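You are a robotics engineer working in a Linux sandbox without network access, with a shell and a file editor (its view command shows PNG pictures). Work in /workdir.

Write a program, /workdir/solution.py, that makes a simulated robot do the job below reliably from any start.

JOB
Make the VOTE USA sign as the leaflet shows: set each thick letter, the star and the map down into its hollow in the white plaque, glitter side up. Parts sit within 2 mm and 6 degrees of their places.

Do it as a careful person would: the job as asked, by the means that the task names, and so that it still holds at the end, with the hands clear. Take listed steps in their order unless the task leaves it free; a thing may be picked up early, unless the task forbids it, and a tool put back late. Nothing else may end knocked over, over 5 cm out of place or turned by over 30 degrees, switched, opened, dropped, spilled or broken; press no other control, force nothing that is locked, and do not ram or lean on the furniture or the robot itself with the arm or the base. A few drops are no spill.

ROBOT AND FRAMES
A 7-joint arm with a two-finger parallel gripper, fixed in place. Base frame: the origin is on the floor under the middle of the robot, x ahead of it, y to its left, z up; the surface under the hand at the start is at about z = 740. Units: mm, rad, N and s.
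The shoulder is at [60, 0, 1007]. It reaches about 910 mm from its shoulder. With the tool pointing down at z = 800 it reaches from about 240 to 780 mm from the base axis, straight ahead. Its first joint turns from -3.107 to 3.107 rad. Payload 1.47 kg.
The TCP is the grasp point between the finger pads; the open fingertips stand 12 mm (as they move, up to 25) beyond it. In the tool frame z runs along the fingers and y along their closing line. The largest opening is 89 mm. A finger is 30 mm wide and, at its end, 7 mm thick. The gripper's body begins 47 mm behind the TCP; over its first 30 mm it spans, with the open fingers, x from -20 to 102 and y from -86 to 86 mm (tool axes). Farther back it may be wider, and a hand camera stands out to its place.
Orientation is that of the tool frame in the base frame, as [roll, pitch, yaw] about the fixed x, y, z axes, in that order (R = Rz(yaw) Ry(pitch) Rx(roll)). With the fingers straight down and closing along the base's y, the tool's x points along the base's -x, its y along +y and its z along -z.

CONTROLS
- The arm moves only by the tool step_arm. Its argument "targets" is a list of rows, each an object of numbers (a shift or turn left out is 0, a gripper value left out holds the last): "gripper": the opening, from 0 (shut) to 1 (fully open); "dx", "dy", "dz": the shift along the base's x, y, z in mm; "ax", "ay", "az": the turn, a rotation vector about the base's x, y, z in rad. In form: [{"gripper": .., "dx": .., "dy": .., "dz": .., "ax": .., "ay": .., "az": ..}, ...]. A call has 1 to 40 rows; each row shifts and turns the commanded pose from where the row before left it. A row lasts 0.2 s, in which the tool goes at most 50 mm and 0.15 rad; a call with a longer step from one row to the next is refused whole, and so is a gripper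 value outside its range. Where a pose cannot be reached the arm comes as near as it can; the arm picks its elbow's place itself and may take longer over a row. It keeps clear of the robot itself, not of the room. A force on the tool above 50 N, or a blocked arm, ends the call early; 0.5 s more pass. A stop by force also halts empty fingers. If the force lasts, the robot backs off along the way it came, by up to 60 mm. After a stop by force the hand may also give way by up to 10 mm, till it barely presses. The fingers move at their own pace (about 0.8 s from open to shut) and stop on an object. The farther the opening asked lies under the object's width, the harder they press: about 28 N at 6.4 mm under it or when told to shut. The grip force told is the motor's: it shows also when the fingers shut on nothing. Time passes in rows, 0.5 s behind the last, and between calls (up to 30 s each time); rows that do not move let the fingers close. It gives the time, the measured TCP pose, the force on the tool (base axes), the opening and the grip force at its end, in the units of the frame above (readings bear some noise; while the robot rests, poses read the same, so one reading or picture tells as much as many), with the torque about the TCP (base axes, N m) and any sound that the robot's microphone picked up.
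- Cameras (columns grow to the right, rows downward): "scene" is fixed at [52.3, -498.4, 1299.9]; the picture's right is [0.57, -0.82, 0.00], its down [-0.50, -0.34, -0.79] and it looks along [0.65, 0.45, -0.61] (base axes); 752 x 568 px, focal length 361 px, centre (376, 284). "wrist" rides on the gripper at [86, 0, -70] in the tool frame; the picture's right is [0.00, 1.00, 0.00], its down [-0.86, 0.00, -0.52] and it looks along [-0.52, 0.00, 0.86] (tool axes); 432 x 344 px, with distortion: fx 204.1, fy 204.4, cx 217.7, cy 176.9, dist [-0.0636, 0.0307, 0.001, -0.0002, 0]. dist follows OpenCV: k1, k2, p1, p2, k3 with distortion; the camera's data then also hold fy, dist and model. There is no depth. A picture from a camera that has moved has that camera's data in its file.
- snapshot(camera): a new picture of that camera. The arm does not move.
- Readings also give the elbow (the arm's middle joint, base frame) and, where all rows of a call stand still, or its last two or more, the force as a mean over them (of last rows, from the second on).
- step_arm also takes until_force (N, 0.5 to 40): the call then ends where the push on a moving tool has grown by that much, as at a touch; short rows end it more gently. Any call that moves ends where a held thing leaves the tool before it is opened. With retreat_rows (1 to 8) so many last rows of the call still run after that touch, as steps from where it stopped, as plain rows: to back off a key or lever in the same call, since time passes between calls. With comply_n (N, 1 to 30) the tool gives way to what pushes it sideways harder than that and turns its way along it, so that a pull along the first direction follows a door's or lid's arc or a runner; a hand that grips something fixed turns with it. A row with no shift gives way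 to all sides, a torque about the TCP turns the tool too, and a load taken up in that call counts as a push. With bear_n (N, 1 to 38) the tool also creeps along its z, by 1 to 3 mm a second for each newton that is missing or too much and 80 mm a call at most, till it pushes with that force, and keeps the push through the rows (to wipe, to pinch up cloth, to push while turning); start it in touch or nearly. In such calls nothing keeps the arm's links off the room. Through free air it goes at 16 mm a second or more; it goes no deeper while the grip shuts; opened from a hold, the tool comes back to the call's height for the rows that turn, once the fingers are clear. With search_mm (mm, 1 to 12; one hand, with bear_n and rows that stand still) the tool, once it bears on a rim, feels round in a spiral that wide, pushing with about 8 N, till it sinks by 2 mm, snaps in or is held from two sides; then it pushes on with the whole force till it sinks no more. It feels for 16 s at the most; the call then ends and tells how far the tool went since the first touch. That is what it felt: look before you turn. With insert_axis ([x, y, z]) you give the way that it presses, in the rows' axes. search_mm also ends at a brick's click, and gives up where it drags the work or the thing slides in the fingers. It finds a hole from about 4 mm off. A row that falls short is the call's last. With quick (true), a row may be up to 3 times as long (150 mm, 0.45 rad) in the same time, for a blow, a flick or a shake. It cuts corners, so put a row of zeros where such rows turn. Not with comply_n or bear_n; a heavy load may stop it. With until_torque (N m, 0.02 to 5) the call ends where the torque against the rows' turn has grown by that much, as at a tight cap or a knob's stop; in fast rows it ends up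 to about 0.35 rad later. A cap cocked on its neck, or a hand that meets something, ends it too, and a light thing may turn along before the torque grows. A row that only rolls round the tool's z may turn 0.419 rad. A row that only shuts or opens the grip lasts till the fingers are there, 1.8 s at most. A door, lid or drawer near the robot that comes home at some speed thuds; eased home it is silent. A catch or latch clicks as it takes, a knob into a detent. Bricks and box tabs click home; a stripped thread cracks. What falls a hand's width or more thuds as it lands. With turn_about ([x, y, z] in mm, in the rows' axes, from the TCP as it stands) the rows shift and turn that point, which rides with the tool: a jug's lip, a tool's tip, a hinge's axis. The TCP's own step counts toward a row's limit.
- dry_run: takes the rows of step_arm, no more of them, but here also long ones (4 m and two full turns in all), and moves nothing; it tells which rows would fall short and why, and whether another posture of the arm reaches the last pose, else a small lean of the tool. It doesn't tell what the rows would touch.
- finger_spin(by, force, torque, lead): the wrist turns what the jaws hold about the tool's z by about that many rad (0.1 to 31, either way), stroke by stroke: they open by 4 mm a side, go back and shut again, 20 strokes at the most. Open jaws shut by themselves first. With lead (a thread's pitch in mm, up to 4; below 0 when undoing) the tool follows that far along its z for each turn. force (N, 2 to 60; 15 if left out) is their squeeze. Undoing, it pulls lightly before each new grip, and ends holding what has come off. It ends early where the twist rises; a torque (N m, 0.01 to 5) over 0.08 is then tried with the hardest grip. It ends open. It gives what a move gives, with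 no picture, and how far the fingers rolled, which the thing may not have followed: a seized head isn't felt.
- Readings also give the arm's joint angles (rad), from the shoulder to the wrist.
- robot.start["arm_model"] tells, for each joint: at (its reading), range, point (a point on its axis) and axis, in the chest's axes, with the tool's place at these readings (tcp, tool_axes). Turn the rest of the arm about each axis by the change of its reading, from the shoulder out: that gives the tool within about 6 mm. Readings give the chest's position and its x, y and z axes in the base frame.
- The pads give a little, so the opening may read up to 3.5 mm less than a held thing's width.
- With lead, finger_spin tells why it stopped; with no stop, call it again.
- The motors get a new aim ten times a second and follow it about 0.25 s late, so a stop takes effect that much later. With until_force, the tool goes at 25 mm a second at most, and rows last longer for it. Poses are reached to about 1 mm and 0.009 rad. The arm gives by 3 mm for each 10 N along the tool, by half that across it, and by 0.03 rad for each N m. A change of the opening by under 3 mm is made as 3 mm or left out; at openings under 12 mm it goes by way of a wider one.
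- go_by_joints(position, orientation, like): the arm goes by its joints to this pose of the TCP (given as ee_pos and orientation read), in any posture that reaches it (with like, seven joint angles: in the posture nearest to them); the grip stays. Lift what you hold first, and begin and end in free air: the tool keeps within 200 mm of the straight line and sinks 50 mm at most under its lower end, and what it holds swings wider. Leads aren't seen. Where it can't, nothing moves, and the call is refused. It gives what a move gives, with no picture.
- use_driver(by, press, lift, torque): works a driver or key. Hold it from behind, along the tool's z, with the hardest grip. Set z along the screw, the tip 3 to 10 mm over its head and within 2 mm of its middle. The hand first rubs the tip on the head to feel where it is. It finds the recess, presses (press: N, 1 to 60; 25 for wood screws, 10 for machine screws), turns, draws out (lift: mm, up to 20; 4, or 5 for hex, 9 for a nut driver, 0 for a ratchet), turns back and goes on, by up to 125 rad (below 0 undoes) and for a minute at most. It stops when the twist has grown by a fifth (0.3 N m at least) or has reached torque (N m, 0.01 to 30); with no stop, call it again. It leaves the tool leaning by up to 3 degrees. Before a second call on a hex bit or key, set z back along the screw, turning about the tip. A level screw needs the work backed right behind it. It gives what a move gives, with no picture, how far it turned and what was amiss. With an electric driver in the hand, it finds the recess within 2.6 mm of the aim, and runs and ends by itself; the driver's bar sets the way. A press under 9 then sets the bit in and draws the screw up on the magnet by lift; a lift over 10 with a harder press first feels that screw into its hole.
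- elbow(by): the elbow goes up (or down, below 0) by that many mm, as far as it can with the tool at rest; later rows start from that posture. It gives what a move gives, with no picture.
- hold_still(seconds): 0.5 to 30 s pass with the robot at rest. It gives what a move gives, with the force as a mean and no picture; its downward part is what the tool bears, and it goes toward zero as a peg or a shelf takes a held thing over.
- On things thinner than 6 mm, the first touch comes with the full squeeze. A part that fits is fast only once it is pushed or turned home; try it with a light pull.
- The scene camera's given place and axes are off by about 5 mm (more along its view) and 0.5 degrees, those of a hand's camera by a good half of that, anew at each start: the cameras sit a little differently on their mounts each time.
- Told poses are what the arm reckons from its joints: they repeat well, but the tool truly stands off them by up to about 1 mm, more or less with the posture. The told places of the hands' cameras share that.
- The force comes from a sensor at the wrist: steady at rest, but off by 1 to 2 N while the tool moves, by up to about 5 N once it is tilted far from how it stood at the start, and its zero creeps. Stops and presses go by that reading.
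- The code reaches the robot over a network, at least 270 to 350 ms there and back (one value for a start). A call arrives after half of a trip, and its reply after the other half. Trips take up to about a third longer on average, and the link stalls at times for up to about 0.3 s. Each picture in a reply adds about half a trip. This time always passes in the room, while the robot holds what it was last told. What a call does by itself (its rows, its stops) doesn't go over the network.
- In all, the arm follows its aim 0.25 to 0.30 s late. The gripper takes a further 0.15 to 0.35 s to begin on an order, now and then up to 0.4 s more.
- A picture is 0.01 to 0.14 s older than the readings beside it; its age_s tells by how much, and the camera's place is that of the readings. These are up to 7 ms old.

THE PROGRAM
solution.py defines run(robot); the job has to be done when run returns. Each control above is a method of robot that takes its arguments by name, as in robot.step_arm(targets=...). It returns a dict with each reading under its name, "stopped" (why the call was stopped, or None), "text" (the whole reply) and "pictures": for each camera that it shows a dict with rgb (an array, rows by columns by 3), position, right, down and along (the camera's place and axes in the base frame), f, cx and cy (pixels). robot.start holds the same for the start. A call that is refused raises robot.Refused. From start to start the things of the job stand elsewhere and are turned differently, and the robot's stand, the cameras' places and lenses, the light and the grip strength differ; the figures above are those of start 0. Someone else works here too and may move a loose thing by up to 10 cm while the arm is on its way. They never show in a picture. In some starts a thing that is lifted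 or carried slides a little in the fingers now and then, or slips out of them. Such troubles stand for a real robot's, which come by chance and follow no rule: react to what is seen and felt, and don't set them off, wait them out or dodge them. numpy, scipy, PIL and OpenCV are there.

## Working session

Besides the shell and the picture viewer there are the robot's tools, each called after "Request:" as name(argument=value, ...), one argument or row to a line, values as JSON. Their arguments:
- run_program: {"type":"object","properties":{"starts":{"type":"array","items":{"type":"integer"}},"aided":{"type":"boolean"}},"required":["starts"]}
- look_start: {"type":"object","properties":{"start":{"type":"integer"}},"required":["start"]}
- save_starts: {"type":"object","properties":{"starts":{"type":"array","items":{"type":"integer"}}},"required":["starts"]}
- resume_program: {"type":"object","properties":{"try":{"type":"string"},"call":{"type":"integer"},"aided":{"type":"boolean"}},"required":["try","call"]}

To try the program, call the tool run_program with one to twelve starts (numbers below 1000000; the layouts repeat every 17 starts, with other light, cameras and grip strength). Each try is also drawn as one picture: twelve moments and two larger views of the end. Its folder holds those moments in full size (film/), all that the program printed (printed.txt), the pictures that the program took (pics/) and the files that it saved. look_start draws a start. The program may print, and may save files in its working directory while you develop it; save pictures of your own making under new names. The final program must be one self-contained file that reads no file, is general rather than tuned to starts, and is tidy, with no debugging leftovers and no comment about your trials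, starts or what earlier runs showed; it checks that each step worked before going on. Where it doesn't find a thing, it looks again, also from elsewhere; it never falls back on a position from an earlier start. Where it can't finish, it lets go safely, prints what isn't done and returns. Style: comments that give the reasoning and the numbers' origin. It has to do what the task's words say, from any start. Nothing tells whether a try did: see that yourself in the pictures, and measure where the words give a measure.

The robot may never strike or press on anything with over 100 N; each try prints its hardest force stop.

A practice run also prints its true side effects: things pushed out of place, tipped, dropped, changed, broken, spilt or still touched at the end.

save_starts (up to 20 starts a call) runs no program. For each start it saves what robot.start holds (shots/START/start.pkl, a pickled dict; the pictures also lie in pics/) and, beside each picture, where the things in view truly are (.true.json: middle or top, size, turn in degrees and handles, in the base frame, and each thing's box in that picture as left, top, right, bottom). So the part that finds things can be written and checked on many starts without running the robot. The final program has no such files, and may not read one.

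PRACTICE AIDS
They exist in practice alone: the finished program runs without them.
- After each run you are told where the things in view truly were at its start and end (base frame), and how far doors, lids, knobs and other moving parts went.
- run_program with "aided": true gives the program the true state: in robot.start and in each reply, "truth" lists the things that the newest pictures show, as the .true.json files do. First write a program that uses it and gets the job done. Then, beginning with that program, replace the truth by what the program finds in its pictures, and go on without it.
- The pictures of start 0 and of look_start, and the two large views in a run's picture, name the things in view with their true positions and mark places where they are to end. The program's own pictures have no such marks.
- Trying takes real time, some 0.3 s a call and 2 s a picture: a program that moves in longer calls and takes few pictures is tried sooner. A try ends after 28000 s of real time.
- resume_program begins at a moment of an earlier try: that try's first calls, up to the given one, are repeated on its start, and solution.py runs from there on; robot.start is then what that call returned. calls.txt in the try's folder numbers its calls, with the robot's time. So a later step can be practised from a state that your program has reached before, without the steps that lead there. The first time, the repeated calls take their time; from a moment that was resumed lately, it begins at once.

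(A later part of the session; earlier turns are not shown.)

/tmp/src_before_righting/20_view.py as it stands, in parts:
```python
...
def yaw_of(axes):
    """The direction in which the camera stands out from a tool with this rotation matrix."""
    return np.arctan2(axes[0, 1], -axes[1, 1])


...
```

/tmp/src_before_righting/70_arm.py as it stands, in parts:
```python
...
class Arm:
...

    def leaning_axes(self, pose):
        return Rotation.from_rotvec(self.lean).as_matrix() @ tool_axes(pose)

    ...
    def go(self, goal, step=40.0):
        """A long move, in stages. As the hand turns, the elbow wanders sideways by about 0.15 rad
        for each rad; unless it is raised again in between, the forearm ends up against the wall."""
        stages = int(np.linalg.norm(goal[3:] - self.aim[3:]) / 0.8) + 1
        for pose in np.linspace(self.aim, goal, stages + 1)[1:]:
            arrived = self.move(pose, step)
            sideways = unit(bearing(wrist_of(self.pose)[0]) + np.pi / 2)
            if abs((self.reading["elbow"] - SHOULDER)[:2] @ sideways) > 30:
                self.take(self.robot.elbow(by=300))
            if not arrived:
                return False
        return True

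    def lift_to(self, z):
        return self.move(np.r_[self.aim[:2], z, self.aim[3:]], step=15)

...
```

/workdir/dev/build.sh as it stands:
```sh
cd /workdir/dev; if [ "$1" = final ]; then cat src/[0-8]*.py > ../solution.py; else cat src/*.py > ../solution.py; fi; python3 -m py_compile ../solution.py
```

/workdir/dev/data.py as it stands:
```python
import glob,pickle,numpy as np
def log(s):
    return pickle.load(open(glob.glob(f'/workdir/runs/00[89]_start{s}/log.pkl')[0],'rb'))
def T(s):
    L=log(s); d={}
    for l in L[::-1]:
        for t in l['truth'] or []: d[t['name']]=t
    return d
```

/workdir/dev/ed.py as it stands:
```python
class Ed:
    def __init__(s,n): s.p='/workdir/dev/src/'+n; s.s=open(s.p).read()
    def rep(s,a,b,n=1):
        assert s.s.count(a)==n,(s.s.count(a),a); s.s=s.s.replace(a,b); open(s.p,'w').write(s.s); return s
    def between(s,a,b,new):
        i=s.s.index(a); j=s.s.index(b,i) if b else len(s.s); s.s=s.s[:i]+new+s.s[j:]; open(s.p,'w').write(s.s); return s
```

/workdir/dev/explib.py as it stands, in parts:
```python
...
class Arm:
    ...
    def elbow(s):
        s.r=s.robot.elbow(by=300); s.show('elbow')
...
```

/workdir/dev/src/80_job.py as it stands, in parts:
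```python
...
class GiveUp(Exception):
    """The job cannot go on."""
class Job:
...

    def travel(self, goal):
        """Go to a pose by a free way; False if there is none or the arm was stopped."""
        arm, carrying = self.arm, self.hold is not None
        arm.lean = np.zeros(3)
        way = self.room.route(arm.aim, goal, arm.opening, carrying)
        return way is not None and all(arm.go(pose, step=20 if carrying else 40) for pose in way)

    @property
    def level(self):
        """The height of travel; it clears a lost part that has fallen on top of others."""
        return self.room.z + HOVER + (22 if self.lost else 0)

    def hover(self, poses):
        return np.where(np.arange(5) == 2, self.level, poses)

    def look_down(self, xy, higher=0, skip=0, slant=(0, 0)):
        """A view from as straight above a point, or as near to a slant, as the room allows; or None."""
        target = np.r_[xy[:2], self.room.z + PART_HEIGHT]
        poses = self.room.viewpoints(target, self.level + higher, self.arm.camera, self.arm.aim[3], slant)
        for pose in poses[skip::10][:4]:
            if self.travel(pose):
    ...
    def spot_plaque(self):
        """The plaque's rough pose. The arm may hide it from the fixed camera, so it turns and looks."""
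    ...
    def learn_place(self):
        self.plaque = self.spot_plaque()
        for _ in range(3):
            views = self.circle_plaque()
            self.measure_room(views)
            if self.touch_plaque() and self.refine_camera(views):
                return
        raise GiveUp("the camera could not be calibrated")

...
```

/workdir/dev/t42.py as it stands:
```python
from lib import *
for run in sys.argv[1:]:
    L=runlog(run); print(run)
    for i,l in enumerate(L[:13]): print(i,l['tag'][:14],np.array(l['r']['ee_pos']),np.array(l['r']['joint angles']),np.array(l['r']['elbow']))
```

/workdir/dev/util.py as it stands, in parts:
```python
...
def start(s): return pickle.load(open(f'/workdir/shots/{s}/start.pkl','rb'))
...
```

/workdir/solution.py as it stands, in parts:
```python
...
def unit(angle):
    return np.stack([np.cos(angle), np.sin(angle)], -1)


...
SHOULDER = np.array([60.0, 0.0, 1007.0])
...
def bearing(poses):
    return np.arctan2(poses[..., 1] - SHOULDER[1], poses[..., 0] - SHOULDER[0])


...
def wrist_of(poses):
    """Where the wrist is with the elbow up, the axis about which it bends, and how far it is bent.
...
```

Request:
save_starts(
  starts=[1060,1061,1062,1063,1064,1065,1066,1067,1068,1069,1070,1071,1072,1073,1074,1075,1076,1077,1078,1079],
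)

```text
shots/1060: start.pkl, pics/000_scene.true.json, pics/000_wrist.true.json
shots/1061: start.pkl, pics/000_scene.true.json, pics/000_wrist.true.json
shots/1062: start.pkl, pics/000_scene.true.json, pics/000_wrist.true.json
shots/1063: start.pkl, pics/000_scene.true.json, pics/000_wrist.true.json
shots/1064: start.pkl, pics/000_scene.true.json, pics/000_wrist.true.json
shots/1065: start.pkl, pics/000_scene.true.json, pics/000_wrist.true.json
shots/1066: start.pkl, pics/000_scene.true.json, pics/000_wrist.true.json
shots/1067: start.pkl, pics/000_scene.true.json, pics/000_wrist.true.json
shots/1068: start.pkl, pics/000_scene.true.json, pics/000_wrist.true.json
shots/1069: start.pkl, pics/000_scene.true.json, pics/000_wrist.true.json
shots/1070: start.pkl, pics/000_scene.true.json, pics/000_wrist.true.json
shots/1071: start.pkl, pics/000_scene.true.json, pics/000_wrist.true.json
shots/1072: start.pkl, pics/000_scene.true.json, pics/000_wrist.true.json
shots/1073: start.pkl, pics/000_scene.true.json, pics/000_wrist.true.json
shots/1074: start.pkl, pics/000_scene.true.json, pics/000_wrist.true.json
shots/1075: start.pkl, pics/000_scene.true.json, pics/000_wrist.true.json
shots/1076: start.pkl, pics/000_scene.true.json, pics/000_wrist.true.json
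shots/1077: start.pkl, pics/000_scene.true.json, pics/000_wrist.true.json
shots/1078: start.pkl, pics/000_scene.true.json, pics/000_wrist.true.json
shots/1079: start.pkl, pics/000_scene.true.json, pics/000_wrist.true.json
```

```bash
cd /workdir && head -14 runs/031_start5/calls.txt
```

```text
1 0.2 s snapshot
2 4.3 s step_arm
3 6.5 s step_arm
4 7.8 s elbow
5 10.0 s step_arm
6 11.2 s elbow
7 13.6 s step_arm
8 14.7 s elbow
9 15.0 s snapshot
10 17.1 s step_arm
11 18.3 s elbow
12 20.2 s step_arm
13 21.4 s elbow
14 21.8 s snapshot
```

```bash
cd /workdir/dev && cat > t44.py <<'EOF'
import pickle,glob,numpy as np,re
np.set_printoptions(suppress=True,precision=2,linewidth=170)
R=[]
for f in glob.glob('/workdir/shots/*/start.pkl'):
    s=pickle.load(open(f,'rb')); n=int(f.split('/')[3]); p,j,e=map(np.array,(s['ee_pos'],s['joint angles'],s['elbow']))
    b=np.arctan2(p[1],p[0]-60); side=(e[:2]-[60,0])@[-np.sin(b),np.cos(b)]; R.append((side,n,p,j,e,s['orientation']))
R.sort(key=lambda r:r[0])
for r in R[:5]+R[-16:]: print(round(r[0]),r[1],r[1]%17,*r[2:5])
P=np.array([r[2] for r in R]); print(len(R),P.min(0),P.max(0), {tuple(np.round(np.abs(r[5]),1)) for r in R})
print(np.histogram([r[0] for r in R],np.arange(-300,301,50))[0])
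EOF
python3 t44.py
```

```text
-225 1070 16 [ 376.2  -15.3 1085.3] [ 1.29 -0.98 -0.76  2.15 -0.62  1.77 -2.48] [  32.9 -223.9 1202. ]
-203 3 3 [ 413.2    4.4 1060.8] [ 1.33 -0.86 -0.87  2.14 -0.62  1.63 -2.51] [  52.1 -202.9 1224. ]
-201 1004 1 [ 440.3    2.6 1026. ] [ 1.4  -0.83 -1.    2.15 -0.67  1.53 -2.52] [  69.1 -201.  1226.1]
-200 1040 3 [ 406.5   34.7 1064.5] [ 1.39 -0.85 -0.85  2.14 -0.6   1.63 -2.43] [  63. -201. 1226.]
-197 16 16 [ 408.5   63.4 1044.2] [ 1.45 -0.83 -0.88  2.19 -0.6   1.56 -2.37] [  76.8 -196.8 1229.9]
26 12 12 [ 436.  -155.8 1054.3] [-0.76 -0.26  0.32  2.05  0.08  1.34  2.67] [  51.9   31.1 1303.1]
177 4 4 [ 388.5  -49.7 1008.4] [-1.21 -0.79  0.8   2.35  0.54  1.42  2.47] [  31.1  183.1 1240.1]
181 1077 6 [ 441.4 -139.5 1054.7] [-1.81 -0.73  1.05  2.    0.62  1.56  2.24] [ 146.2  161.1 1242. ]
182 1017 14 [ 441.7 -138.5 1050.5] [-1.81 -0.74  1.06  2.02  0.63  1.55  2.24] [ 146.1  161.9 1241.1]
184 1016 13 [ 458.5  -61.5 1088.2] [-1.67 -0.76  1.02  1.91  0.63  1.67  2.42] [ 122.2  177.  1238.1]
185 1031 11 [ 444.3 -130.1 1043.2] [-1.78 -0.75  1.06  2.04  0.64  1.54  2.25] [ 142.8  167.  1239. ]
185 1001 15 [ 451.3 -102.9 1069. ] [-1.74 -0.76  1.04  1.96  0.63  1.61  2.32] [ 136.   171.1 1239. ]
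188 1071 0 [ 451.5 -102.9 1047.4] [-1.73 -0.77  1.06  2.03  0.65  1.56  2.31] [ 134.   175.  1236.1]
193 1066 12 [ 441.3 -139.5 1021.1] [-1.82 -0.78  1.09  2.09  0.68  1.5   2.2 ] [ 152.1  172.  1232. ]
198 1033 13 [ 443.9 -131.  1015.8] [-1.81 -0.81  1.1   2.1   0.7   1.5   2.21] [ 152.1  177.9 1226.9]
204 13 13 [ 377.6 -105.1 1083.8] [-1.6  -0.88  0.79  2.12  0.58  1.7   2.2 ] [ 104.1  199.9 1222.9]
207 1069 15 [ 377.2 -106.  1075.3] [-1.61 -0.89  0.8   2.15  0.6   1.68  2.19] [ 106.   202.9 1220. ]
215 1079 8 [ 442.9 -134.9  985. ] [-1.87 -0.89  1.15  2.16  0.79  1.48  2.14] [ 168.   190.  1209.1]
220 5 5 [ 377.5  -50.6 1091.1] [-1.5  -0.95  0.77  2.12  0.62  1.77  2.29] [  81.  219. 1207.]
238 1063 9 [ 462.2  -25.6 1026.3] [ 1.42  1.05 -2.08  2.05  0.87  1.72  2.32] [ 141.   233.1 1174.2]
238 11 11 [ 462.4  -19.7 1018.3] [ 1.45  1.06 -2.07  2.08  0.88  1.7   2.33] [ 136.   235.  1173.1]
97 [  90.8 -436.1  982.1] [ 509.7  491.1 1091.1] {(np.float64(3.1), np.float64(0.0), np.float64(3.1))}
[ 0  4 16 10  4 22 26  0  0  9  6  0]
```

```bash
cd /workdir/dev && cat > /tmp/e.py <<'EOF'
from ed import Ed
e=Ed('70_arm.py')
e.rep('''            sideways = unit(bearing(wrist_of(self.pose)[0]) + np.pi / 2)
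            if abs((self.reading["elbow"] - SHOULDER)[:2] @ sideways) > 30:
                self.take(self.robot.elbow(by=300))
''','''            if not self.elbow_is_up:
                self.take(self.robot.elbow(by=300))
''')
e.rep('''    def leaning_axes(self, pose):''','''    @property
    def elbow_is_up(self):
        sideways = unit(bearing(wrist_of(self.pose)[0]) + np.pi / 2)
        return abs((self.reading["elbow"] - SHOULDER)[:2] @ sideways) < 30

    def leaning_axes(self, pose):''')
e.rep('''    def lift_to(self, z):''','''    def raise_elbow(self):
        """All planning is for the elbow up. It starts swung aside if the wrist is near its stop, and
        comes up only when the hand has been turned away from there; False if it does not."""
        side = np.sign(bearing(self.aim) - self.aim[3])
        for turn in (1.8, 1.0, 0.2, -0.6):
            if not self.elbow_is_up:
                self.go(np.r_[self.aim[:3], bearing(self.aim) - side * turn, 0])
        return self.elbow_is_up

    def lift_to(self, z):''')
e=Ed('80_job.py')
e.rep('''        self.plaque = self.spot_plaque()
''','''        if not self.arm.raise_elbow():
            raise GiveUp("the elbow does not come up")
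        self.plaque = self.spot_plaque()
''')
EOF
PYTHONPATH=. python3 /tmp/e.py; cat > starttest.py <<'EOF'

def run(robot):
    j=Job(robot); a=j.arm; t=a.take; o=[]
    def take(r):
        ok=t(r); o.append('%s%d'%('' if ok else '!',r['elbow'][2])); return ok
    a.take=take
    print(a.raise_elbow(),' '.join(o),np.round(a.reading['joint angles'],2)); o.clear()
    p=j.spot_plaque(); a.go(np.r_[p[:2]-30*unit(bearing(p)),1043,bearing(p)-2.4*(np.sign(bearing(a.aim)-a.aim[3]) or 1),0])
    print(p.round(1),' '.join(o),np.round(a.reading['joint angles'],2))
EOF
sh build.sh final; cat starttest.py >> ../solution.py
```

```text
(no output)
```

Request:
run_program(
  starts=[5,1070,1079,1069,1063,1004,13],
  aided=true,
)

```text
start 5: the program ran to its end; ended at 16 s after 8 calls; force stops 0; side effects: none; picture: runs/036_start5/film.png
truly, at the start (base frame, mm): sign plaque middle [178.0, 378.0, 749.0], turned -53.0 degrees; thick v letter middle [553.0, 123.0, 748.0], turned -68.0 degrees; thick o letter middle [470.0, 169.0, 748.0], turned -128.0 degrees; thick t letter middle [659.0, 260.0, 748.0], turned -70.0 degrees; thick e letter middle [680.0, 343.0, 748.0], turned -150.0 degrees; thick u letter middle [386.0, 326.0, 748.0], turned 37.0 degrees; thick s letter middle [641.0, 176.0, 748.0], turned -139.0 degrees; thick a letter middle [431.0, 284.0, 748.0], turned -132.0 degrees; thick red star middle [443.0, 81.0, 748.0], turned -117.0 degrees; thick glitter map inlay middle [386.0, 199.0, 748.0], turned -40.0 degrees
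truly, at the end (base frame, mm): sign plaque middle [178.0, 378.0, 749.0], turned -53.0 degrees; thick v letter middle [553.0, 123.0, 748.0], turned -68.0 degrees; thick o letter middle [470.0, 169.0, 748.0], turned -128.0 degrees; thick t letter middle [659.0, 260.0, 748.0], turned -70.0 degrees; thick e letter middle [680.0, 343.0, 748.0], turned -150.0 degrees; thick u letter middle [386.0, 326.0, 748.0], turned 37.0 degrees; thick s letter middle [641.0, 176.0, 748.0], turned -139.0 degrees; thick a letter middle [431.0, 284.0, 748.0], turned -132.0 degrees; thick red star middle [443.0, 81.0, 748.0], turned -117.0 degrees; thick glitter map inlay middle [386.0, 199.0, 748.0], turned -40.0 degrees; sign leaflet middle [447.0, 509.0, 873.0], turned -44.0 degrees; thumb nut middle [-1.0, 552.0, 746.0], turned -45.0 degrees; thumb nut middle [-56.0, 579.0, 746.0], turned -45.0 degrees; clamp frame middle [46.0, 668.0, 757.0], turned -43.0 degrees
True 1231 !1285 1287 [-0.22 -0.53  0.05  2.17  0.02  1.5   1.78]
[180.  382.5   5.4] 1244 !1251 1280 !1296 [ 0.85 -0.4   0.35  2.19  0.14  1.32  2.27]

start 1070: the program ran to its end; ended at 16 s after 7 calls; force stops 0; side effects: none; picture: runs/036_start1070/film.png
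truly, at the start (base frame, mm): sign plaque middle [349.0, 386.0, 749.0], turned -64.0 degrees; thick v letter middle [546.0, 72.0, 748.0], turned 118.0 degrees; thick o letter middle [687.0, 182.0, 748.0], turned 112.0 degrees; thick t letter middle [425.0, 167.0, 748.0], turned -95.0 degrees; thick e letter middle [750.0, 281.0, 748.0], turned -57.0 degrees; thick u letter middle [466.0, 114.0, 748.0], turned 178.0 degrees; thick s letter middle [575.0, 217.0, 748.0], turned 26.0 degrees; thick a letter middle [634.0, 137.0, 748.0], turned 144.0 degrees; thick red star middle [517.0, 7.0, 748.0], turned 124.0 degrees; thick glitter map inlay middle [481.0, 238.0, 748.0], turned 56.0 degrees
truly, at the end (base frame, mm): sign plaque middle [349.0, 386.0, 749.0], turned -64.0 degrees; thick v letter middle [546.0, 72.0, 748.0], turned 118.0 degrees; thick o letter middle [687.0, 182.0, 748.0], turned 112.0 degrees; thick t letter middle [425.0, 167.0, 748.0], turned -95.0 degrees; thick e letter middle [750.0, 281.0, 748.0], turned -57.0 degrees; thick u letter middle [466.0, 114.0, 748.0], turned 178.0 degrees; thick s letter middle [575.0, 217.0, 748.0], turned 26.0 degrees; thick a letter middle [634.0, 137.0, 748.0], turned 144.0 degrees; thick red star middle [517.0, 7.0, 748.0], turned 124.0 degrees; thick glitter map inlay middle [481.0, 238.0, 748.0], turned 56.0 degrees; sign leaflet middle [570.0, 479.0, 873.0], turned -45.0 degrees; thumb nut middle [70.0, 552.0, 746.0], turned -45.0 degrees
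True 1229 !1283 1284 [-0.12 -0.55  0.05  2.2   0.02  1.48 -1.83]
[352.5 380.    5.2] 1290 !1290 1303 [ 0.42 -0.12  0.46  1.94  0.06  1.31 -2.45]

start 1079: the program ran to its end; ended at 15 s after 7 calls; force stops 0; side effects: none; picture: runs/036_start1079/film.png
truly, at the start (base frame, mm): sign plaque middle [302.0, 364.0, 749.0], turned 141.0 degrees; thick v letter middle [649.0, 25.0, 748.0], turned 74.0 degrees; thick o letter middle [515.0, 171.0, 748.0], turned -22.0 degrees; thick t letter middle [722.0, 91.0, 748.0], turned 131.0 degrees; thick e letter middle [580.0, -37.0, 748.0], turned -41.0 degrees; thick u letter middle [653.0, 157.0, 748.0], turned 20.0 degrees; thick s letter middle [481.0, 29.0, 748.0], turned -109.0 degrees; thick a letter middle [272.0, 184.0, 748.0], turned -163.0 degrees; thick red star middle [402.0, 189.0, 748.0], turned 82.0 degrees; thick glitter map inlay middle [568.0, 72.0, 748.0], turned -138.0 degrees
truly, at the end (base frame, mm): sign plaque middle [302.0, 364.0, 749.0], turned 141.0 degrees; thick v letter middle [649.0, 25.0, 748.0], turned 74.0 degrees; thick o letter middle [515.0, 171.0, 748.0], turned -22.0 degrees; thick t letter middle [722.0, 91.0, 748.0], turned 131.0 degrees; thick e letter middle [580.0, -37.0, 748.0], turned -41.0 degrees; thick u letter middle [653.0, 157.0, 748.0], turned 20.0 degrees; thick s letter middle [481.0, 29.0, 748.0], turned -109.0 degrees; thick a letter middle [272.0, 184.0, 748.0], turned -163.0 degrees; thick red star middle [402.0, 189.0, 748.0], turned 82.0 degrees; thick glitter map inlay middle [568.0, 72.0, 748.0], turned -138.0 degrees; sign leaflet middle [551.0, 411.0, 873.0], turned -45.0 degrees; thumb nut middle [105.0, 446.0,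 746.0], turned -45.0 degrees; clamp frame middle [152.0, 562.0, 757.0], turned -43.0 degrees; frame rest middle [152.0, 562.0, 746.0], turned -45.0 degrees; thumb nut middle [50.0, 473.0, 746.0], turned -45.0 degrees; thumb nut middle [23.0, 528.0, 746.0], turned -45.0 degrees
True 1232 !1295 1299 !1303 [-0.68 -0.24  0.32  2.22  0.08  1.14  1.73]
[297.5 362.5   2.5] 1276 !1301 [ 0.45 -0.3   0.47  2.09  0.13  1.32  2.28]

start 1069: the program ran to its end; ended at 20 s after 10 calls; force stops 0; side effects: none; picture: runs/036_start1069/film.png
truly, at the start (base frame, mm): sign plaque middle [497.0, 342.0, 749.0], turned -43.0 degrees; thick v letter middle [804.0, 70.0, 748.0], turned 99.0 degrees; thick o letter middle [650.0, 40.0, 748.0], turned -9.0 degrees; thick t letter middle [696.0, 211.0, 748.0], turned -59.0 degrees; thick e letter middle [469.0, 159.0, 748.0], turned 29.0 degrees; thick u letter middle [709.0, 0.0, 748.0], turned -130.0 degrees; thick s letter middle [606.0, 171.0, 748.0], turned -35.0 degrees; thick a letter middle [552.0, 102.0, 748.0], turned -145.0 degrees; thick red star middle [727.0, 106.0, 748.0], turned -85.0 degrees; thick glitter map inlay middle [866.0, 129.0, 748.0], turned 44.0 degrees; door middle [334.0, -546.0, 999.0], turned to 0.0 degrees (shut 0.0, open 100.0)
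truly, at the end (base frame, mm): sign plaque middle [497.0, 342.0, 749.0], turned -43.0 degrees; thick v letter middle [804.0, 70.0, 748.0], turned 99.0 degrees; thick o letter middle [650.0, 40.0, 748.0], turned -9.0 degrees; thick t letter middle [696.0, 211.0, 748.0], turned -59.0 degrees; thick e letter middle [469.0, 159.0, 748.0], turned 29.0 degrees; thick u letter middle [709.0, 0.0, 748.0], turned -130.0 degrees; thick s letter middle [606.0, 171.0, 748.0], turned -35.0 degrees; thick a letter middle [552.0, 102.0, 748.0], turned -145.0 degrees; thick red star middle [727.0, 106.0, 748.0], turned -85.0 degrees; thick glitter map inlay middle [866.0, 129.0, 748.0], turned 44.0 degrees; sign leaflet middle [725.0, 404.0, 873.0], turned -44.0 degrees; thumb nut middle [212.0, 481.0, 746.0], turned -45.0 degrees
truly, parts that move: door turns from 0 (shut) to 100 (open) degrees: 0 at the start, 0 to 0 on the way, 0 at the end
True 1239 !1283 1286 !1286 1287 !1287 1289 [-0.53 -0.49  0.16  2.19  0.08  1.44  0.92]
[497.5 330.    5.6] 1287 !1287 [-0.24  0.22  0.99  1.66 -0.18  1.36  2.53]

start 1063: the program ran to its end; ended at 36 s after 20 calls; force stops 0; side effects: none; picture: runs/036_start1063/film.png
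truly, at the start (base frame, mm): sign plaque middle [463.0, 365.0, 749.0], turned -31.0 degrees; thick v letter middle [787.0, 33.0, 748.0], turned 108.0 degrees; thick o letter middle [643.0, 12.0, 748.0], turned -6.0 degrees; thick t letter middle [866.0, 123.0, 748.0], turned 27.0 degrees; thick e letter middle [575.0, 64.0, 748.0], turned -122.0 degrees; thick u letter middle [660.0, 217.0, 748.0], turned 142.0 degrees; thick s letter middle [470.0, 163.0, 748.0], turned 120.0 degrees; thick a letter middle [633.0, 149.0, 748.0], turned -101.0 degrees; thick red star middle [716.0, 91.0, 748.0], turned -129.0 degrees; thick glitter map inlay middle [757.0, 163.0, 748.0], turned -49.0 degrees
truly, at the end (base frame, mm): sign plaque middle [463.0, 365.0, 749.0], turned -31.0 degrees; thick v letter middle [787.0, 33.0, 748.0], turned 108.0 degrees; thick o letter middle [643.0, 12.0, 748.0], turned -6.0 degrees; thick t letter middle [866.0, 123.0, 748.0], turned 27.0 degrees; thick e letter middle [575.0, 64.0, 748.0], turned -122.0 degrees; thick u letter middle [660.0, 217.0, 748.0], turned 142.0 degrees; thick s letter middle [470.0, 163.0, 748.0], turned 120.0 degrees; thick a letter middle [633.0, 149.0, 748.0], turned -101.0 degrees; thick red star middle [716.0, 91.0, 748.0], turned -129.0 degrees; thick glitter map inlay middle [757.0, 163.0, 748.0], turned -49.0 degrees; sign leaflet middle [731.0, 395.0, 873.0], turned -44.0 degrees; thumb nut middle [212.0, 481.0, 746.0], turned -45.0 degrees; clamp frame middle [258.0, 597.0, 757.0], turned -43.0 degrees; frame rest middle [258.0, 597.0, 746.0], turned -45.0 degrees; thumb nut middle [156.0, 508.0, 746.0], turned -45.0 degrees
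False 1203 !1299 1299 !1299 1299 !1299 1300 !1300 1298 !1298 1298 !1298 [ 2.41  0.31 -2.55  2.13  0.18  1.28 -0.75]
[462.5 377.5   5.8] 1296 !1302 1299 !1299 1300 1275 !1282 [ 2.99 -0.27 -2.1   1.63 -0.23  1.38 -2.22]

start 1004: the program ran to its end; ended at 19 s after 9 calls; force stops 0; side effects: none; picture: runs/036_start1004/film.png
truly, at the start (base frame, mm): sign plaque middle [480.0, 309.0, 749.0], turned -47.0 degrees; thick v letter middle [547.0, 81.0, 748.0], turned 54.0 degrees; thick o letter middle [657.0, -28.0, 748.0], turned -129.0 degrees; thick t letter middle [872.0, 191.0, 748.0], turned 52.0 degrees; thick e letter middle [411.0, 125.0, 748.0], turned 26.0 degrees; thick u letter middle [646.0, -104.0, 748.0], turned 44.0 degrees; thick s letter middle [731.0, 15.0, 748.0], turned -61.0 degrees; thick a letter middle [482.0, 138.0, 748.0], turned 146.0 degrees; thick red star middle [796.0, 140.0, 748.0], turned 85.0 degrees; thick glitter map inlay middle [650.0, 150.0, 748.0], turned -25.0 degrees
truly, at the end (base frame, mm): sign plaque middle [480.0, 309.0, 749.0], turned -47.0 degrees; thick v letter middle [547.0, 81.0, 748.0], turned 54.0 degrees; thick o letter middle [657.0, -28.0, 748.0], turned -129.0 degrees; thick e letter middle [411.0, 125.0, 748.0], turned 26.0 degrees; thick u letter middle [646.0, -104.0, 748.0], turned 44.0 degrees; thick s letter middle [731.0, 15.0, 748.0], turned -61.0 degrees; thick a letter middle [482.0, 138.0, 748.0], turned 146.0 degrees; thick red star middle [796.0, 140.0, 748.0], turned 85.0 degrees; thick glitter map inlay middle [650.0, 150.0, 748.0], turned -25.0 degrees; sign leaflet middle [672.0, 382.0, 873.0], turned -45.0 degrees
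True 1251 !1295 1298 !1298 1299 [ 0.32 -0.35 -0.27  2.21 -0.09  1.27 -0.91]
[480.  307.5   5.5] 1303 1303 1297 [ 0.72  0.04 -0.09  1.77  0.    1.33 -2.4 ]

start 13: the program ran to its end; ended at 16 s after 7 calls; force stops 0; side effects: none; picture: runs/036_start13/film.png
truly, at the start (base frame, mm): sign plaque middle [457.0, 338.0, 749.0], turned -44.0 degrees; thick v letter middle [614.0, 59.0, 748.0], turned -89.0 degrees; thick o letter middle [487.0, 144.0, 748.0], turned 173.0 degrees; thick t letter middle [558.0, 198.0, 748.0], turned 50.0 degrees; thick e letter middle [697.0, 71.0, 748.0], turned -28.0 degrees; thick u letter middle [558.0, 108.0, 748.0], turned -41.0 degrees; thick s letter middle [337.0, 250.0, 748.0], turned -176.0 degrees; thick red star middle [780.0, 123.0, 748.0], turned -17.0 degrees; thick glitter map inlay middle [648.0, 172.0, 748.0], turned 4.0 degrees
truly, at the end (base frame, mm): sign plaque middle [457.0, 338.0, 749.0], turned -44.0 degrees; thick v letter middle [614.0, 59.0, 748.0], turned -89.0 degrees; thick o letter middle [487.0, 144.0, 748.0], turned 173.0 degrees; thick t letter middle [558.0, 198.0, 748.0], turned 50.0 degrees; thick e letter middle [697.0, 71.0, 748.0], turned -28.0 degrees; thick u letter middle [558.0, 108.0, 748.0], turned -41.0 degrees; thick s letter middle [337.0, 250.0, 748.0], turned -176.0 degrees; thick red star middle [780.0, 123.0, 748.0], turned -17.0 degrees; thick glitter map inlay middle [648.0, 172.0, 748.0], turned 4.0 degrees; sign leaflet middle [631.0, 429.0, 873.0], turned -45.0 degrees; thumb nut middle [141.0, 482.0, 746.0], turned -45.0 degrees
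True 1241 !1287 1289 !1289 1289 [-0.44 -0.49  0.1   2.17  0.04  1.46  0.96]
[455.  332.5   5.5] 1299 [-0.28  0.04  1.    1.8  -0.03  1.32  2.43]
```

```bash
cd /workdir/dev && python3 t42.py 023_start105 | cut -c1-130; python3 - <<'EOF'
import pickle,glob,numpy as np
np.set_printoptions(suppress=True,precision=2,linewidth=170)
for f in sorted(glob.glob('/workdir/runs/02[34]*/log.pkl')):
    L=pickle.load(open(f,'rb')); J=np.array([l['r']['joint angles'] for l in L[1:]]); E=np.array([l['r']['elbow'] for l in L[1:]])
    print(f.split('/')[3],J[:,[0,2]].min(0),J[:,[0,2]].max(0),E[:6,2].min())
EOF
```

```text
023_start105
0 spot_plaque/le [ 462.7   16.4 1014. ] [ 1.51  1.09 -2.07  2.08  0.91  1.72  2.4 ] [ 120.   245.  1164.9]
1 circle_plaque/ [ 313.1  465.8 1042.9] [ 2.09  1.06 -1.85  1.52  1.06  1.84  1.75] [ -19.  242. 1162.]
2 circle_plaque/ [ 312.9  466.2 1042.7] [ 2.1   1.03 -1.82  1.52  1.03  1.81  0.77] [ -19.   236.  1169.1]
3 circle_plaque/ [ 313.3  466.3 1042.3] [ 2.1   1.02 -1.81  1.52  1.01  1.8  -0.18] [ -19.   235.1 1172. ]
4 circle_plaque/ [ 313.2  465.8 1043.1] [ 2.1   1.02 -1.82  1.53  1.02  1.81 -1.08] [ -20.1  234.9 1171. ]
5 circle_plaque/ [ 313.7  465.8 1043.3] [ 2.1   1.01 -1.81  1.52  1.01  1.8  -2.03] [ -18.8  234.  1171.9]
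6 circle_plaque/ [ 313.5  465.7 1043.1] [ 2.11  1.02 -1.82  1.53  1.02  1.8  -3.04] [ -21.1  235.  1170. ]
7 measure_room/l [ 305.6  461.4 1042.4] [ 2.12  1.09 -1.89  1.55  1.07  1.86 -2.41] [ -28.  242. 1157.]
8 measure_room/l [ 305.6  461.4 1042.3] [ 2.12  1.09 -1.89  1.55  1.07  1.86 -2.41] [ -28.  242. 1157.]
9 measure_room/l [ 482.   268.3 1042.7] [ 1.71  0.19 -1.24  1.74  0.18  1.35 -1.58] [  98.9   78.  1291.3]
10 measure_room/l [ 481.9  268.1 1042.6] [ 1.59  0.14 -1.1   1.74  0.13  1.34 -2.23] [ 105.    65.9 1293.9]
11 refine_camera/ [287.8 530.2 850.6] [ 1.5   0.51 -0.39  1.74  0.24  0.94  1.34] [  93.   184.  1239.1]
12 refine_camera/ [366.3 439.1 850.4] [ 1.4   0.39 -0.48  1.93  0.24  0.87  1.34] [ 110.1  149.1 1259.9]
023_start102 [-0.61 -0.68] [1.23 0.83] 1301.1
023_start103 [-2.64 -0.62] [1.04 2.82] 1294.9
023_start104 [-0.04 -0.53] [1.5  0.84] 1284.2
023_start105 [ 0.02 -1.89] [2.12 0.41] 1162.0
023_start106 [ 0.03 -0.85] [1.99 0.32] 1301.0
023_start107 [ 0.05 -0.57] [1.7  1.06] 1295.0
023_start108 [-0.15 -1.44] [2.31 0.44] 1297.9
023_start109 [-0.22 -0.95] [1.71 0.57] 1303.9
023_start110 [-0.31 -0.74] [1.38 0.62] 1300.1
023_start111 [-0.26 -0.41] [1.07 0.95] 1286.0
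023_start112 [-0.18 -0.86] [1.43 0.54] 1299.9
023_start113 [-0.57 -0.55] [0.81 0.83] 1302.9
024_start114 [-1.9  -0.54] [0.3  1.01] 1294.9
024_start115 [-0.71 -0.55] [1.33 1.35] 1298.0
024_start116 [-1.05 -1.27] [0.61 0.84] 1280.8
024_start117 [-0.21 -0.53] [1.22 0.41] 1286.9
024_start118 [ 0.1  -0.95] [1.52 0.26] 1302.9
024_start119 [-0.12 -0.93] [1.51 0.74] 1304.1
024_start120 [-0.4  -2.85] [3.06 0.56] 1293.9
024_start121 [-0.13 -0.55] [1.45 0.95] 1289.9
024_start122 [-2.68  0.36] [-1.04  3.03] 993.0
024_start123 [ 0.06 -0.53] [1.48 0.51] 1303.0
024_start124 [ 0.07 -0.52] [1.65 0.76] 1292.9
024_start125 [-0.26 -0.28] [0.99 0.72] 1300.8
```

```bash
cd /workdir/dev && head -12 ../runs/023_start105/calls.txt; cat > starttest.py <<'EOF'

def run(robot):
    def show(r,t=True): print(r['stopped'],np.round(r['joint angles'],2),r['elbow'],r['ee_pos'],r['text'][:600] if t else '')
    show(robot.start,0)
    show(robot.elbow(by=300))
    show(robot.elbow(by=40),0)
    r=robot.elbow(by=40); show(r,0)
    b=bearing(np.array(r['ee_pos']))
    show(robot.go_by_joints(position=r['ee_pos'],orientation=r['orientation'],like=[b,0,0,1.8,0,1.3,r['joint angles'][6]]))
EOF
sh build.sh final; cat starttest.py >> ../solution.py
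```

```text
1 0.2 s snapshot
2 4.0 s step_arm
3 6.1 s step_arm
4 7.5 s elbow
5 10.1 s step_arm
6 11.2 s elbow
7 13.3 s step_arm
8 14.6 s elbow
9 14.8 s snapshot
10 16.9 s step_arm
11 18.0 s elbow
12 19.8 s step_arm
```

Request:
resume_program(
  try="023_start105",
  call=10,
  aided=true,
)

```text
start 105: the program ran to its end; ended at 23 s after 4 calls; force stops 0; side effects: none; picture: runs/037_start105/film.png
truly, at the start (base frame, mm): sign plaque middle [327.0, 485.0, 749.0], turned -49.0 degrees; thick v letter middle [679.0, 193.0, 748.0], turned -15.0 degrees; thick o letter middle [506.0, 266.0, 748.0], turned -40.0 degrees; thick t letter middle [260.0, 381.0, 748.0], turned -168.0 degrees; thick e letter middle [552.0, 123.0, 748.0], turned 128.0 degrees; thick u letter middle [549.0, 326.0, 748.0], turned 12.0 degrees; thick s letter middle [459.0, 350.0, 748.0], turned 9.0 degrees; thick a letter middle [416.0, 256.0, 748.0], turned 3.0 degrees; thick red star middle [788.0, 315.0, 748.0], turned -167.0 degrees; thick glitter map inlay middle [572.0, 214.0, 748.0], turned -53.0 degrees
truly, at the end (base frame, mm): sign plaque middle [327.0, 485.0, 749.0], turned -49.0 degrees; thick t letter middle [260.0, 381.0, 748.0], turned -168.0 degrees; sign leaflet middle [604.0, 518.0, 873.0], turned -47.0 degrees; thumb nut middle [70.0, 623.0, 746.0], turned -45.0 degrees; clamp frame middle [117.0, 739.0, 757.0], turned -43.0 degrees; frame rest middle [117.0, 739.0, 746.0], turned -45.0 degrees
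None [ 2.1   1.03 -1.83  1.52  1.03  1.82  1.26] [-19.1, 237.0, 1167.9] [313.5, 465.9, 1043.1] 
None [ 2.1   1.03 -1.83  1.52  1.03  1.82  1.27] [-19.1, 237.0, 1167.9] [313.5, 465.8, 1043.1] time: 18.0
ee_pos: [313.5, 465.8, 1043.1]
orientation: [3.14, -0.002, -0.829]
force: [-0.1, -0.2, -0.2]
moment: [0.03, -0.02, 0.01]
opening: 88.8
gripper_force: 0.1
joint angles: [2.098, 1.035, -1.827, 1.52, 1.028, 1.817, 1.267]
elbow: [-19.1, 237.0, 1167.9]
out of reach, approached as far as the arm can: row 1
chest position: [0.1, -0.0, 1007.1]
chest axes: [[1.0, 0.0, 0.0], [0.0, 1.0, 0.0], [0.0, 0.0, 1.0]]
None [ 2.1   1.03 -1.83  1.52  1.03  1.82  1.27] [-19.1, 237.0, 1167.9] [313.4, 465.8, 1043.1] 
None [ 2.1   1.03 -1.83  1.52  1.03  1.82  1.27] [-19.1, 237.0, 1167.9] [313.4, 465.8, 1043.1] 
None [ 1.3   0.18 -0.25  1.61  0.04  1.36  1.87] [99.9, 95.9, 1286.3] [313.3, 465.4, 1043.2] time: 23.2
ee_pos: [313.3, 465.4, 1043.2]
orientation: [-3.142, -0.005, -0.831]
force: [0.1, 0.0, 0.3]
moment: [0.01, 0.03, 0.0]
opening: 88.8
gripper_force: 0.1
joint angles: [1.299, 0.182, -0.251, 1.606, 0.042, 1.361, 1.874]
elbow: [99.9, 95.9, 1286.3]
chest position: [0.1, -0.0, 1007.1]
chest axes: [[1.0, 0.0, 0.0], [0.0, 1.0, 0.0], [0.0, 0.0, 1.0]]
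```

```bash
cd /workdir/dev && cat > t45.py <<'EOF'
from lib import *
for f in sorted(glob.glob('/workdir/runs/0[23][0-9]*/log.pkl')):
    if not any(k in f for k in ('023_','024_','021_','022_','026_','027_')): continue
    L=pickle.load(open(f,'rb')); J=np.array([l['r']['joint angles'] for l in L]); E=np.array([l['r']['elbow'] for l in L])
    Pp=np.array([l['r']['ee_pos'] for l in L]); Rr=Rotation.from_euler('xyz',[l['r']['orientation'] for l in L]).as_matrix()
    poses=np.c_[Pp,[yaw_of(r) for r in Rr],np.arcsin(Rr[:,2,0])]
    side=np.sum((E-SHOULDER)[:,:2]*unit(bearing(wrist_of(poses)[0])+np.pi/2),1)
    if abs(J[1:,2]).max()>1.5 or abs(side[1:]).max()>45:
        print(f.split('/')[3],'roll %.3f side %.0f'%(abs(Rr[:,2,1]).max(),abs(side[1:]).max()),''.join('%d'%min(9,abs(q)*3) for q in J[:,2])[:110])
        print(' '*33,''.join('%d'%min(9,abs(s)/20) for s in side)[:110])
EOF
python3 t45.py
```

```text
021_start52 roll 0.013 side 46 12111111111010000000000001000111101000001000011111111110101011100001111110000010000010011100010000000
                                  60000001110110000100001111200121121111002011000102200001202221101111211110011121211121111111120110000
021_start53 roll 0.008 side 46 3122222221100100000000111100000000000000000001000000000001001000000000000110000000000000000101001
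                                  9011111111101200010011111100000000011000011111111110111000010000111110000221011122201111220121110
021_start54 roll 0.009 side 51 000000011000000000000100000101000000000101000000001000000000001011111100000000111000
                                  000000000000100100000100000000220111110010110000112000001000001120111200111001222000
021_start56 roll 0.016 side 54 100010000000000000000000111100111111000000000011000000000000000000000000000000110000001000000000111
                                  400121000000000010000000222200121222000001100001100000000000002000000000000111000000001000000000000
021_start58 roll 0.015 side 67 12211111100000110000001201100000011100021110000000010000000000000111121000000000000001011112110001100010012000
                                  11111002200000010000021212211000011111101210010000010001100101110100011001000000001211211002210001100101212000
021_start60 roll 0.007 side 59 000000000001000000000000000000010000000002222000111000000001111001000000000000000000
                                  000000000002100100000200000000021110000002121000222000111010111112121001111110000000
021_start61 roll 0.009 side 48 33222222233000000000001000000001000000011100000000100000000000000000000100000000000000001111000000100000000000
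                                  90000002211010000000002200111000000000000000111111001000011111000000001000001111121110001222000001110111110000
021_start62 roll 0.016 side 54 12111111000010000000100000100211100022211000001111110000110000111111110000001000000
                                  51100002000010000110200000111022200010122101101011221000110000121000120000111000000
021_start64 roll 0.010 side 52 3111111110000010000000001100100110000000000000011011100000000000000000000000011110000000000000000
                                  9000000100000011000000000000100010002000011100022022211011111111100000000100000101101110001000000
021_start66 roll 0.006 side 188 366666655776766678776877736665578776677766686666678776678776676687766877766877756676766765
                                  732222211226454621232223213439932447723447712435631336732555721224457224456222232111143466
023_start102 roll 0.009 side 53 3211110100000001000000001100011000112000001000000011000110112211100011110
                                  9211100110000000000000111110011100122110002000000011000010102220100022000
023_start103 roll 0.008 side 88 0223333221200010100000000000000000011100000001111100011111000000035687787777
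                                  0001111211100011210000000011100001100111000002221101112211001000003423323221
023_start104 roll 0.007 side 54 322200111000000000000000100000011001111100000000001110000000100000000000000011011001101
                                  911100000001101000000000100000011001122201100101111010000011100000000001211022011112200
023_start105 roll 0.007 side 191 65555555533110000000000000000000000000000001120011100000000010100010000011000
                                  99999999921220000000010000100000011111110002220022200001111110111020011122000
023_start106 roll 0.006 side 52 32211110011111001000000000000000000000000000001100000111221100000000000
                                  62111100011110002010121220000000001000000010002201000110201211100000000
023_start107 roll 0.008 side 53 0001010001100010000000001100000000110000000000000110112200011011223
                                  0012121002200010100000001200000111111110000000011000110000000000210
023_start108 roll 0.008 side 52 343332221200000000000000110000000000011000000001000000011000000000000000000
                                  920000000200100000000000000000000000022111110002200011122000000000001000111
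023_start109 roll 0.007 side 52 00000010011010001100000001100000000001120000011112221111100000000000111110000
                                  00000000000010000110000101000000010112220000111222201221200111100000112220000
023_start110 roll 0.009 side 49 00001100022100001111001000000011000110001100000000000111110011000110
                                  00011200100000000120211110000000011010110110001000000111200001000110
023_start112 roll 0.006 side 51 1111100011100000000000000012200010011110000000000111001100000000000011000110000
                                  6000000000000000000000001100111111111121100000000221002210000001100122011120000
023_start113 roll 0.007 side 63 01111000000000000000000000001100022110000000000000000221212100000000000
                                  00000000000000000100010110001200020230000000000000011121012221100000000
024_start114 roll 0.007 side 193 00000000011000001100012113210011000000000000010000000011000220001100011011000110000
                                  01001210111000000100191122310001011000000000030000000000011101000001111222001210000
024_start115 roll 0.008 side 73 00000000010110000000000000000000100001000001000011110112431100000100000
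                                  00000000000210000000020110000000100112111111100000122111031100000200000
024_start116 roll 0.007 side 98 31000000011100001000132200012211211001000000000000220000000000011000
                                  93100221221000001000412300010200112001110000000000100000001100121001
024_start117 roll 0.008 side 49 00001110010100000000000001100100000000000000000000000000011000011000111111
                                  00000000011210110000000000100100110110000012101110000100122111122000111221
024_start118 roll 0.009 side 54 10000000011111001110121100000000000111100010000000111000000000111000110010010100111000000
                                  40000000000211001110211000110001111001110000011000001100000000001000220010011101112000000
024_start119 roll 0.005 side 64 00000000111121102211000001000000011000000101111000000000000000001100000110000000100010000000000000000000000000
                                  00000001100110001210110012012011111000000002211100000000000000001110210020000000100020000000010000011000000002
024_start120 roll 0.008 side 159 355555566766677677778787667766777668887666663450010010000110100111110001100000100
                                  711111122124433412211024321377334671112103572231121111000110100221110021111011110
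024_start121 roll 0.011 side 47 3222220000011000110000001001100000000000000000000000000000000001110000000000000000000000000000000000110000010
                                  9111110000022000010011002001201100000000121111000000100110011111010000000001000001111000011011000011221112200
024_start122 roll 0.006 side 200 1333331335678898678788888888787877878778777778778787897878888777888878787788777
                                  7999994991121202211011213121123223131112300122321323103230222211102132223313221
024_start123 roll 0.006 side 58 00011110000000000000010000000001100000000001100000000001001100000000000
                                  00000000000000001000020000000001000000110001101100000001001110000001000
024_start124 roll 0.007 side 56 000101000110001000000001100011000110101100011000110001110000000112
                                  001212100120000010000002200011101011110000101011000000000000000100
024_start125 roll 0.006 side 49 000000000000001100000000000000000000000000000000000000000000210000000000000000000010110010000000
                                  000000000000001000000011000110001100011111000000000001100011221000000011100000111110121120000000
026_start12 roll 0.009 side 73 01000010011010001100002021011001010000000001000000000011000000110010000001011110100000000000000000010000100110
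                                  12100121211000000100232022100000000000000000000000000000000001010021100000010010010000000000000000001100000000
026_start7 roll 0.011 side 59 00000000011110001100000002221100000000110100000000000000000000000000011000001111110000000013000000001111100001
                                  00000000000010000110110002012200111000221011000001100000000001000011111000001001110000000010010000002201211001
027_start15 roll 0.008 side 60 12201110010100000000000001100001000001001111100011000000000000000000001000000000000100000000000000000000000000
                                  61100000011210110000000000100000000112111221100022011000000000000000110010100001000000000100000000100000000000
027_start3 roll 0.015 side 50 22111221112000110000000000001011110100000001000010000001000000000000000000110010000000000000000000000000000000
                                  92011110000000120010110110001111111101010000000000000011111000000011100000111110000000000000000000000000000000
027_start9 roll 0.009 side 50 21222010010110001000100000000000000010000000000000000000000021100011000000111000001001000010000000000010000001
                                  31112000010120001111010000000000110020000000111000000001100010101111000000010000010111111111000000000111111111
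```

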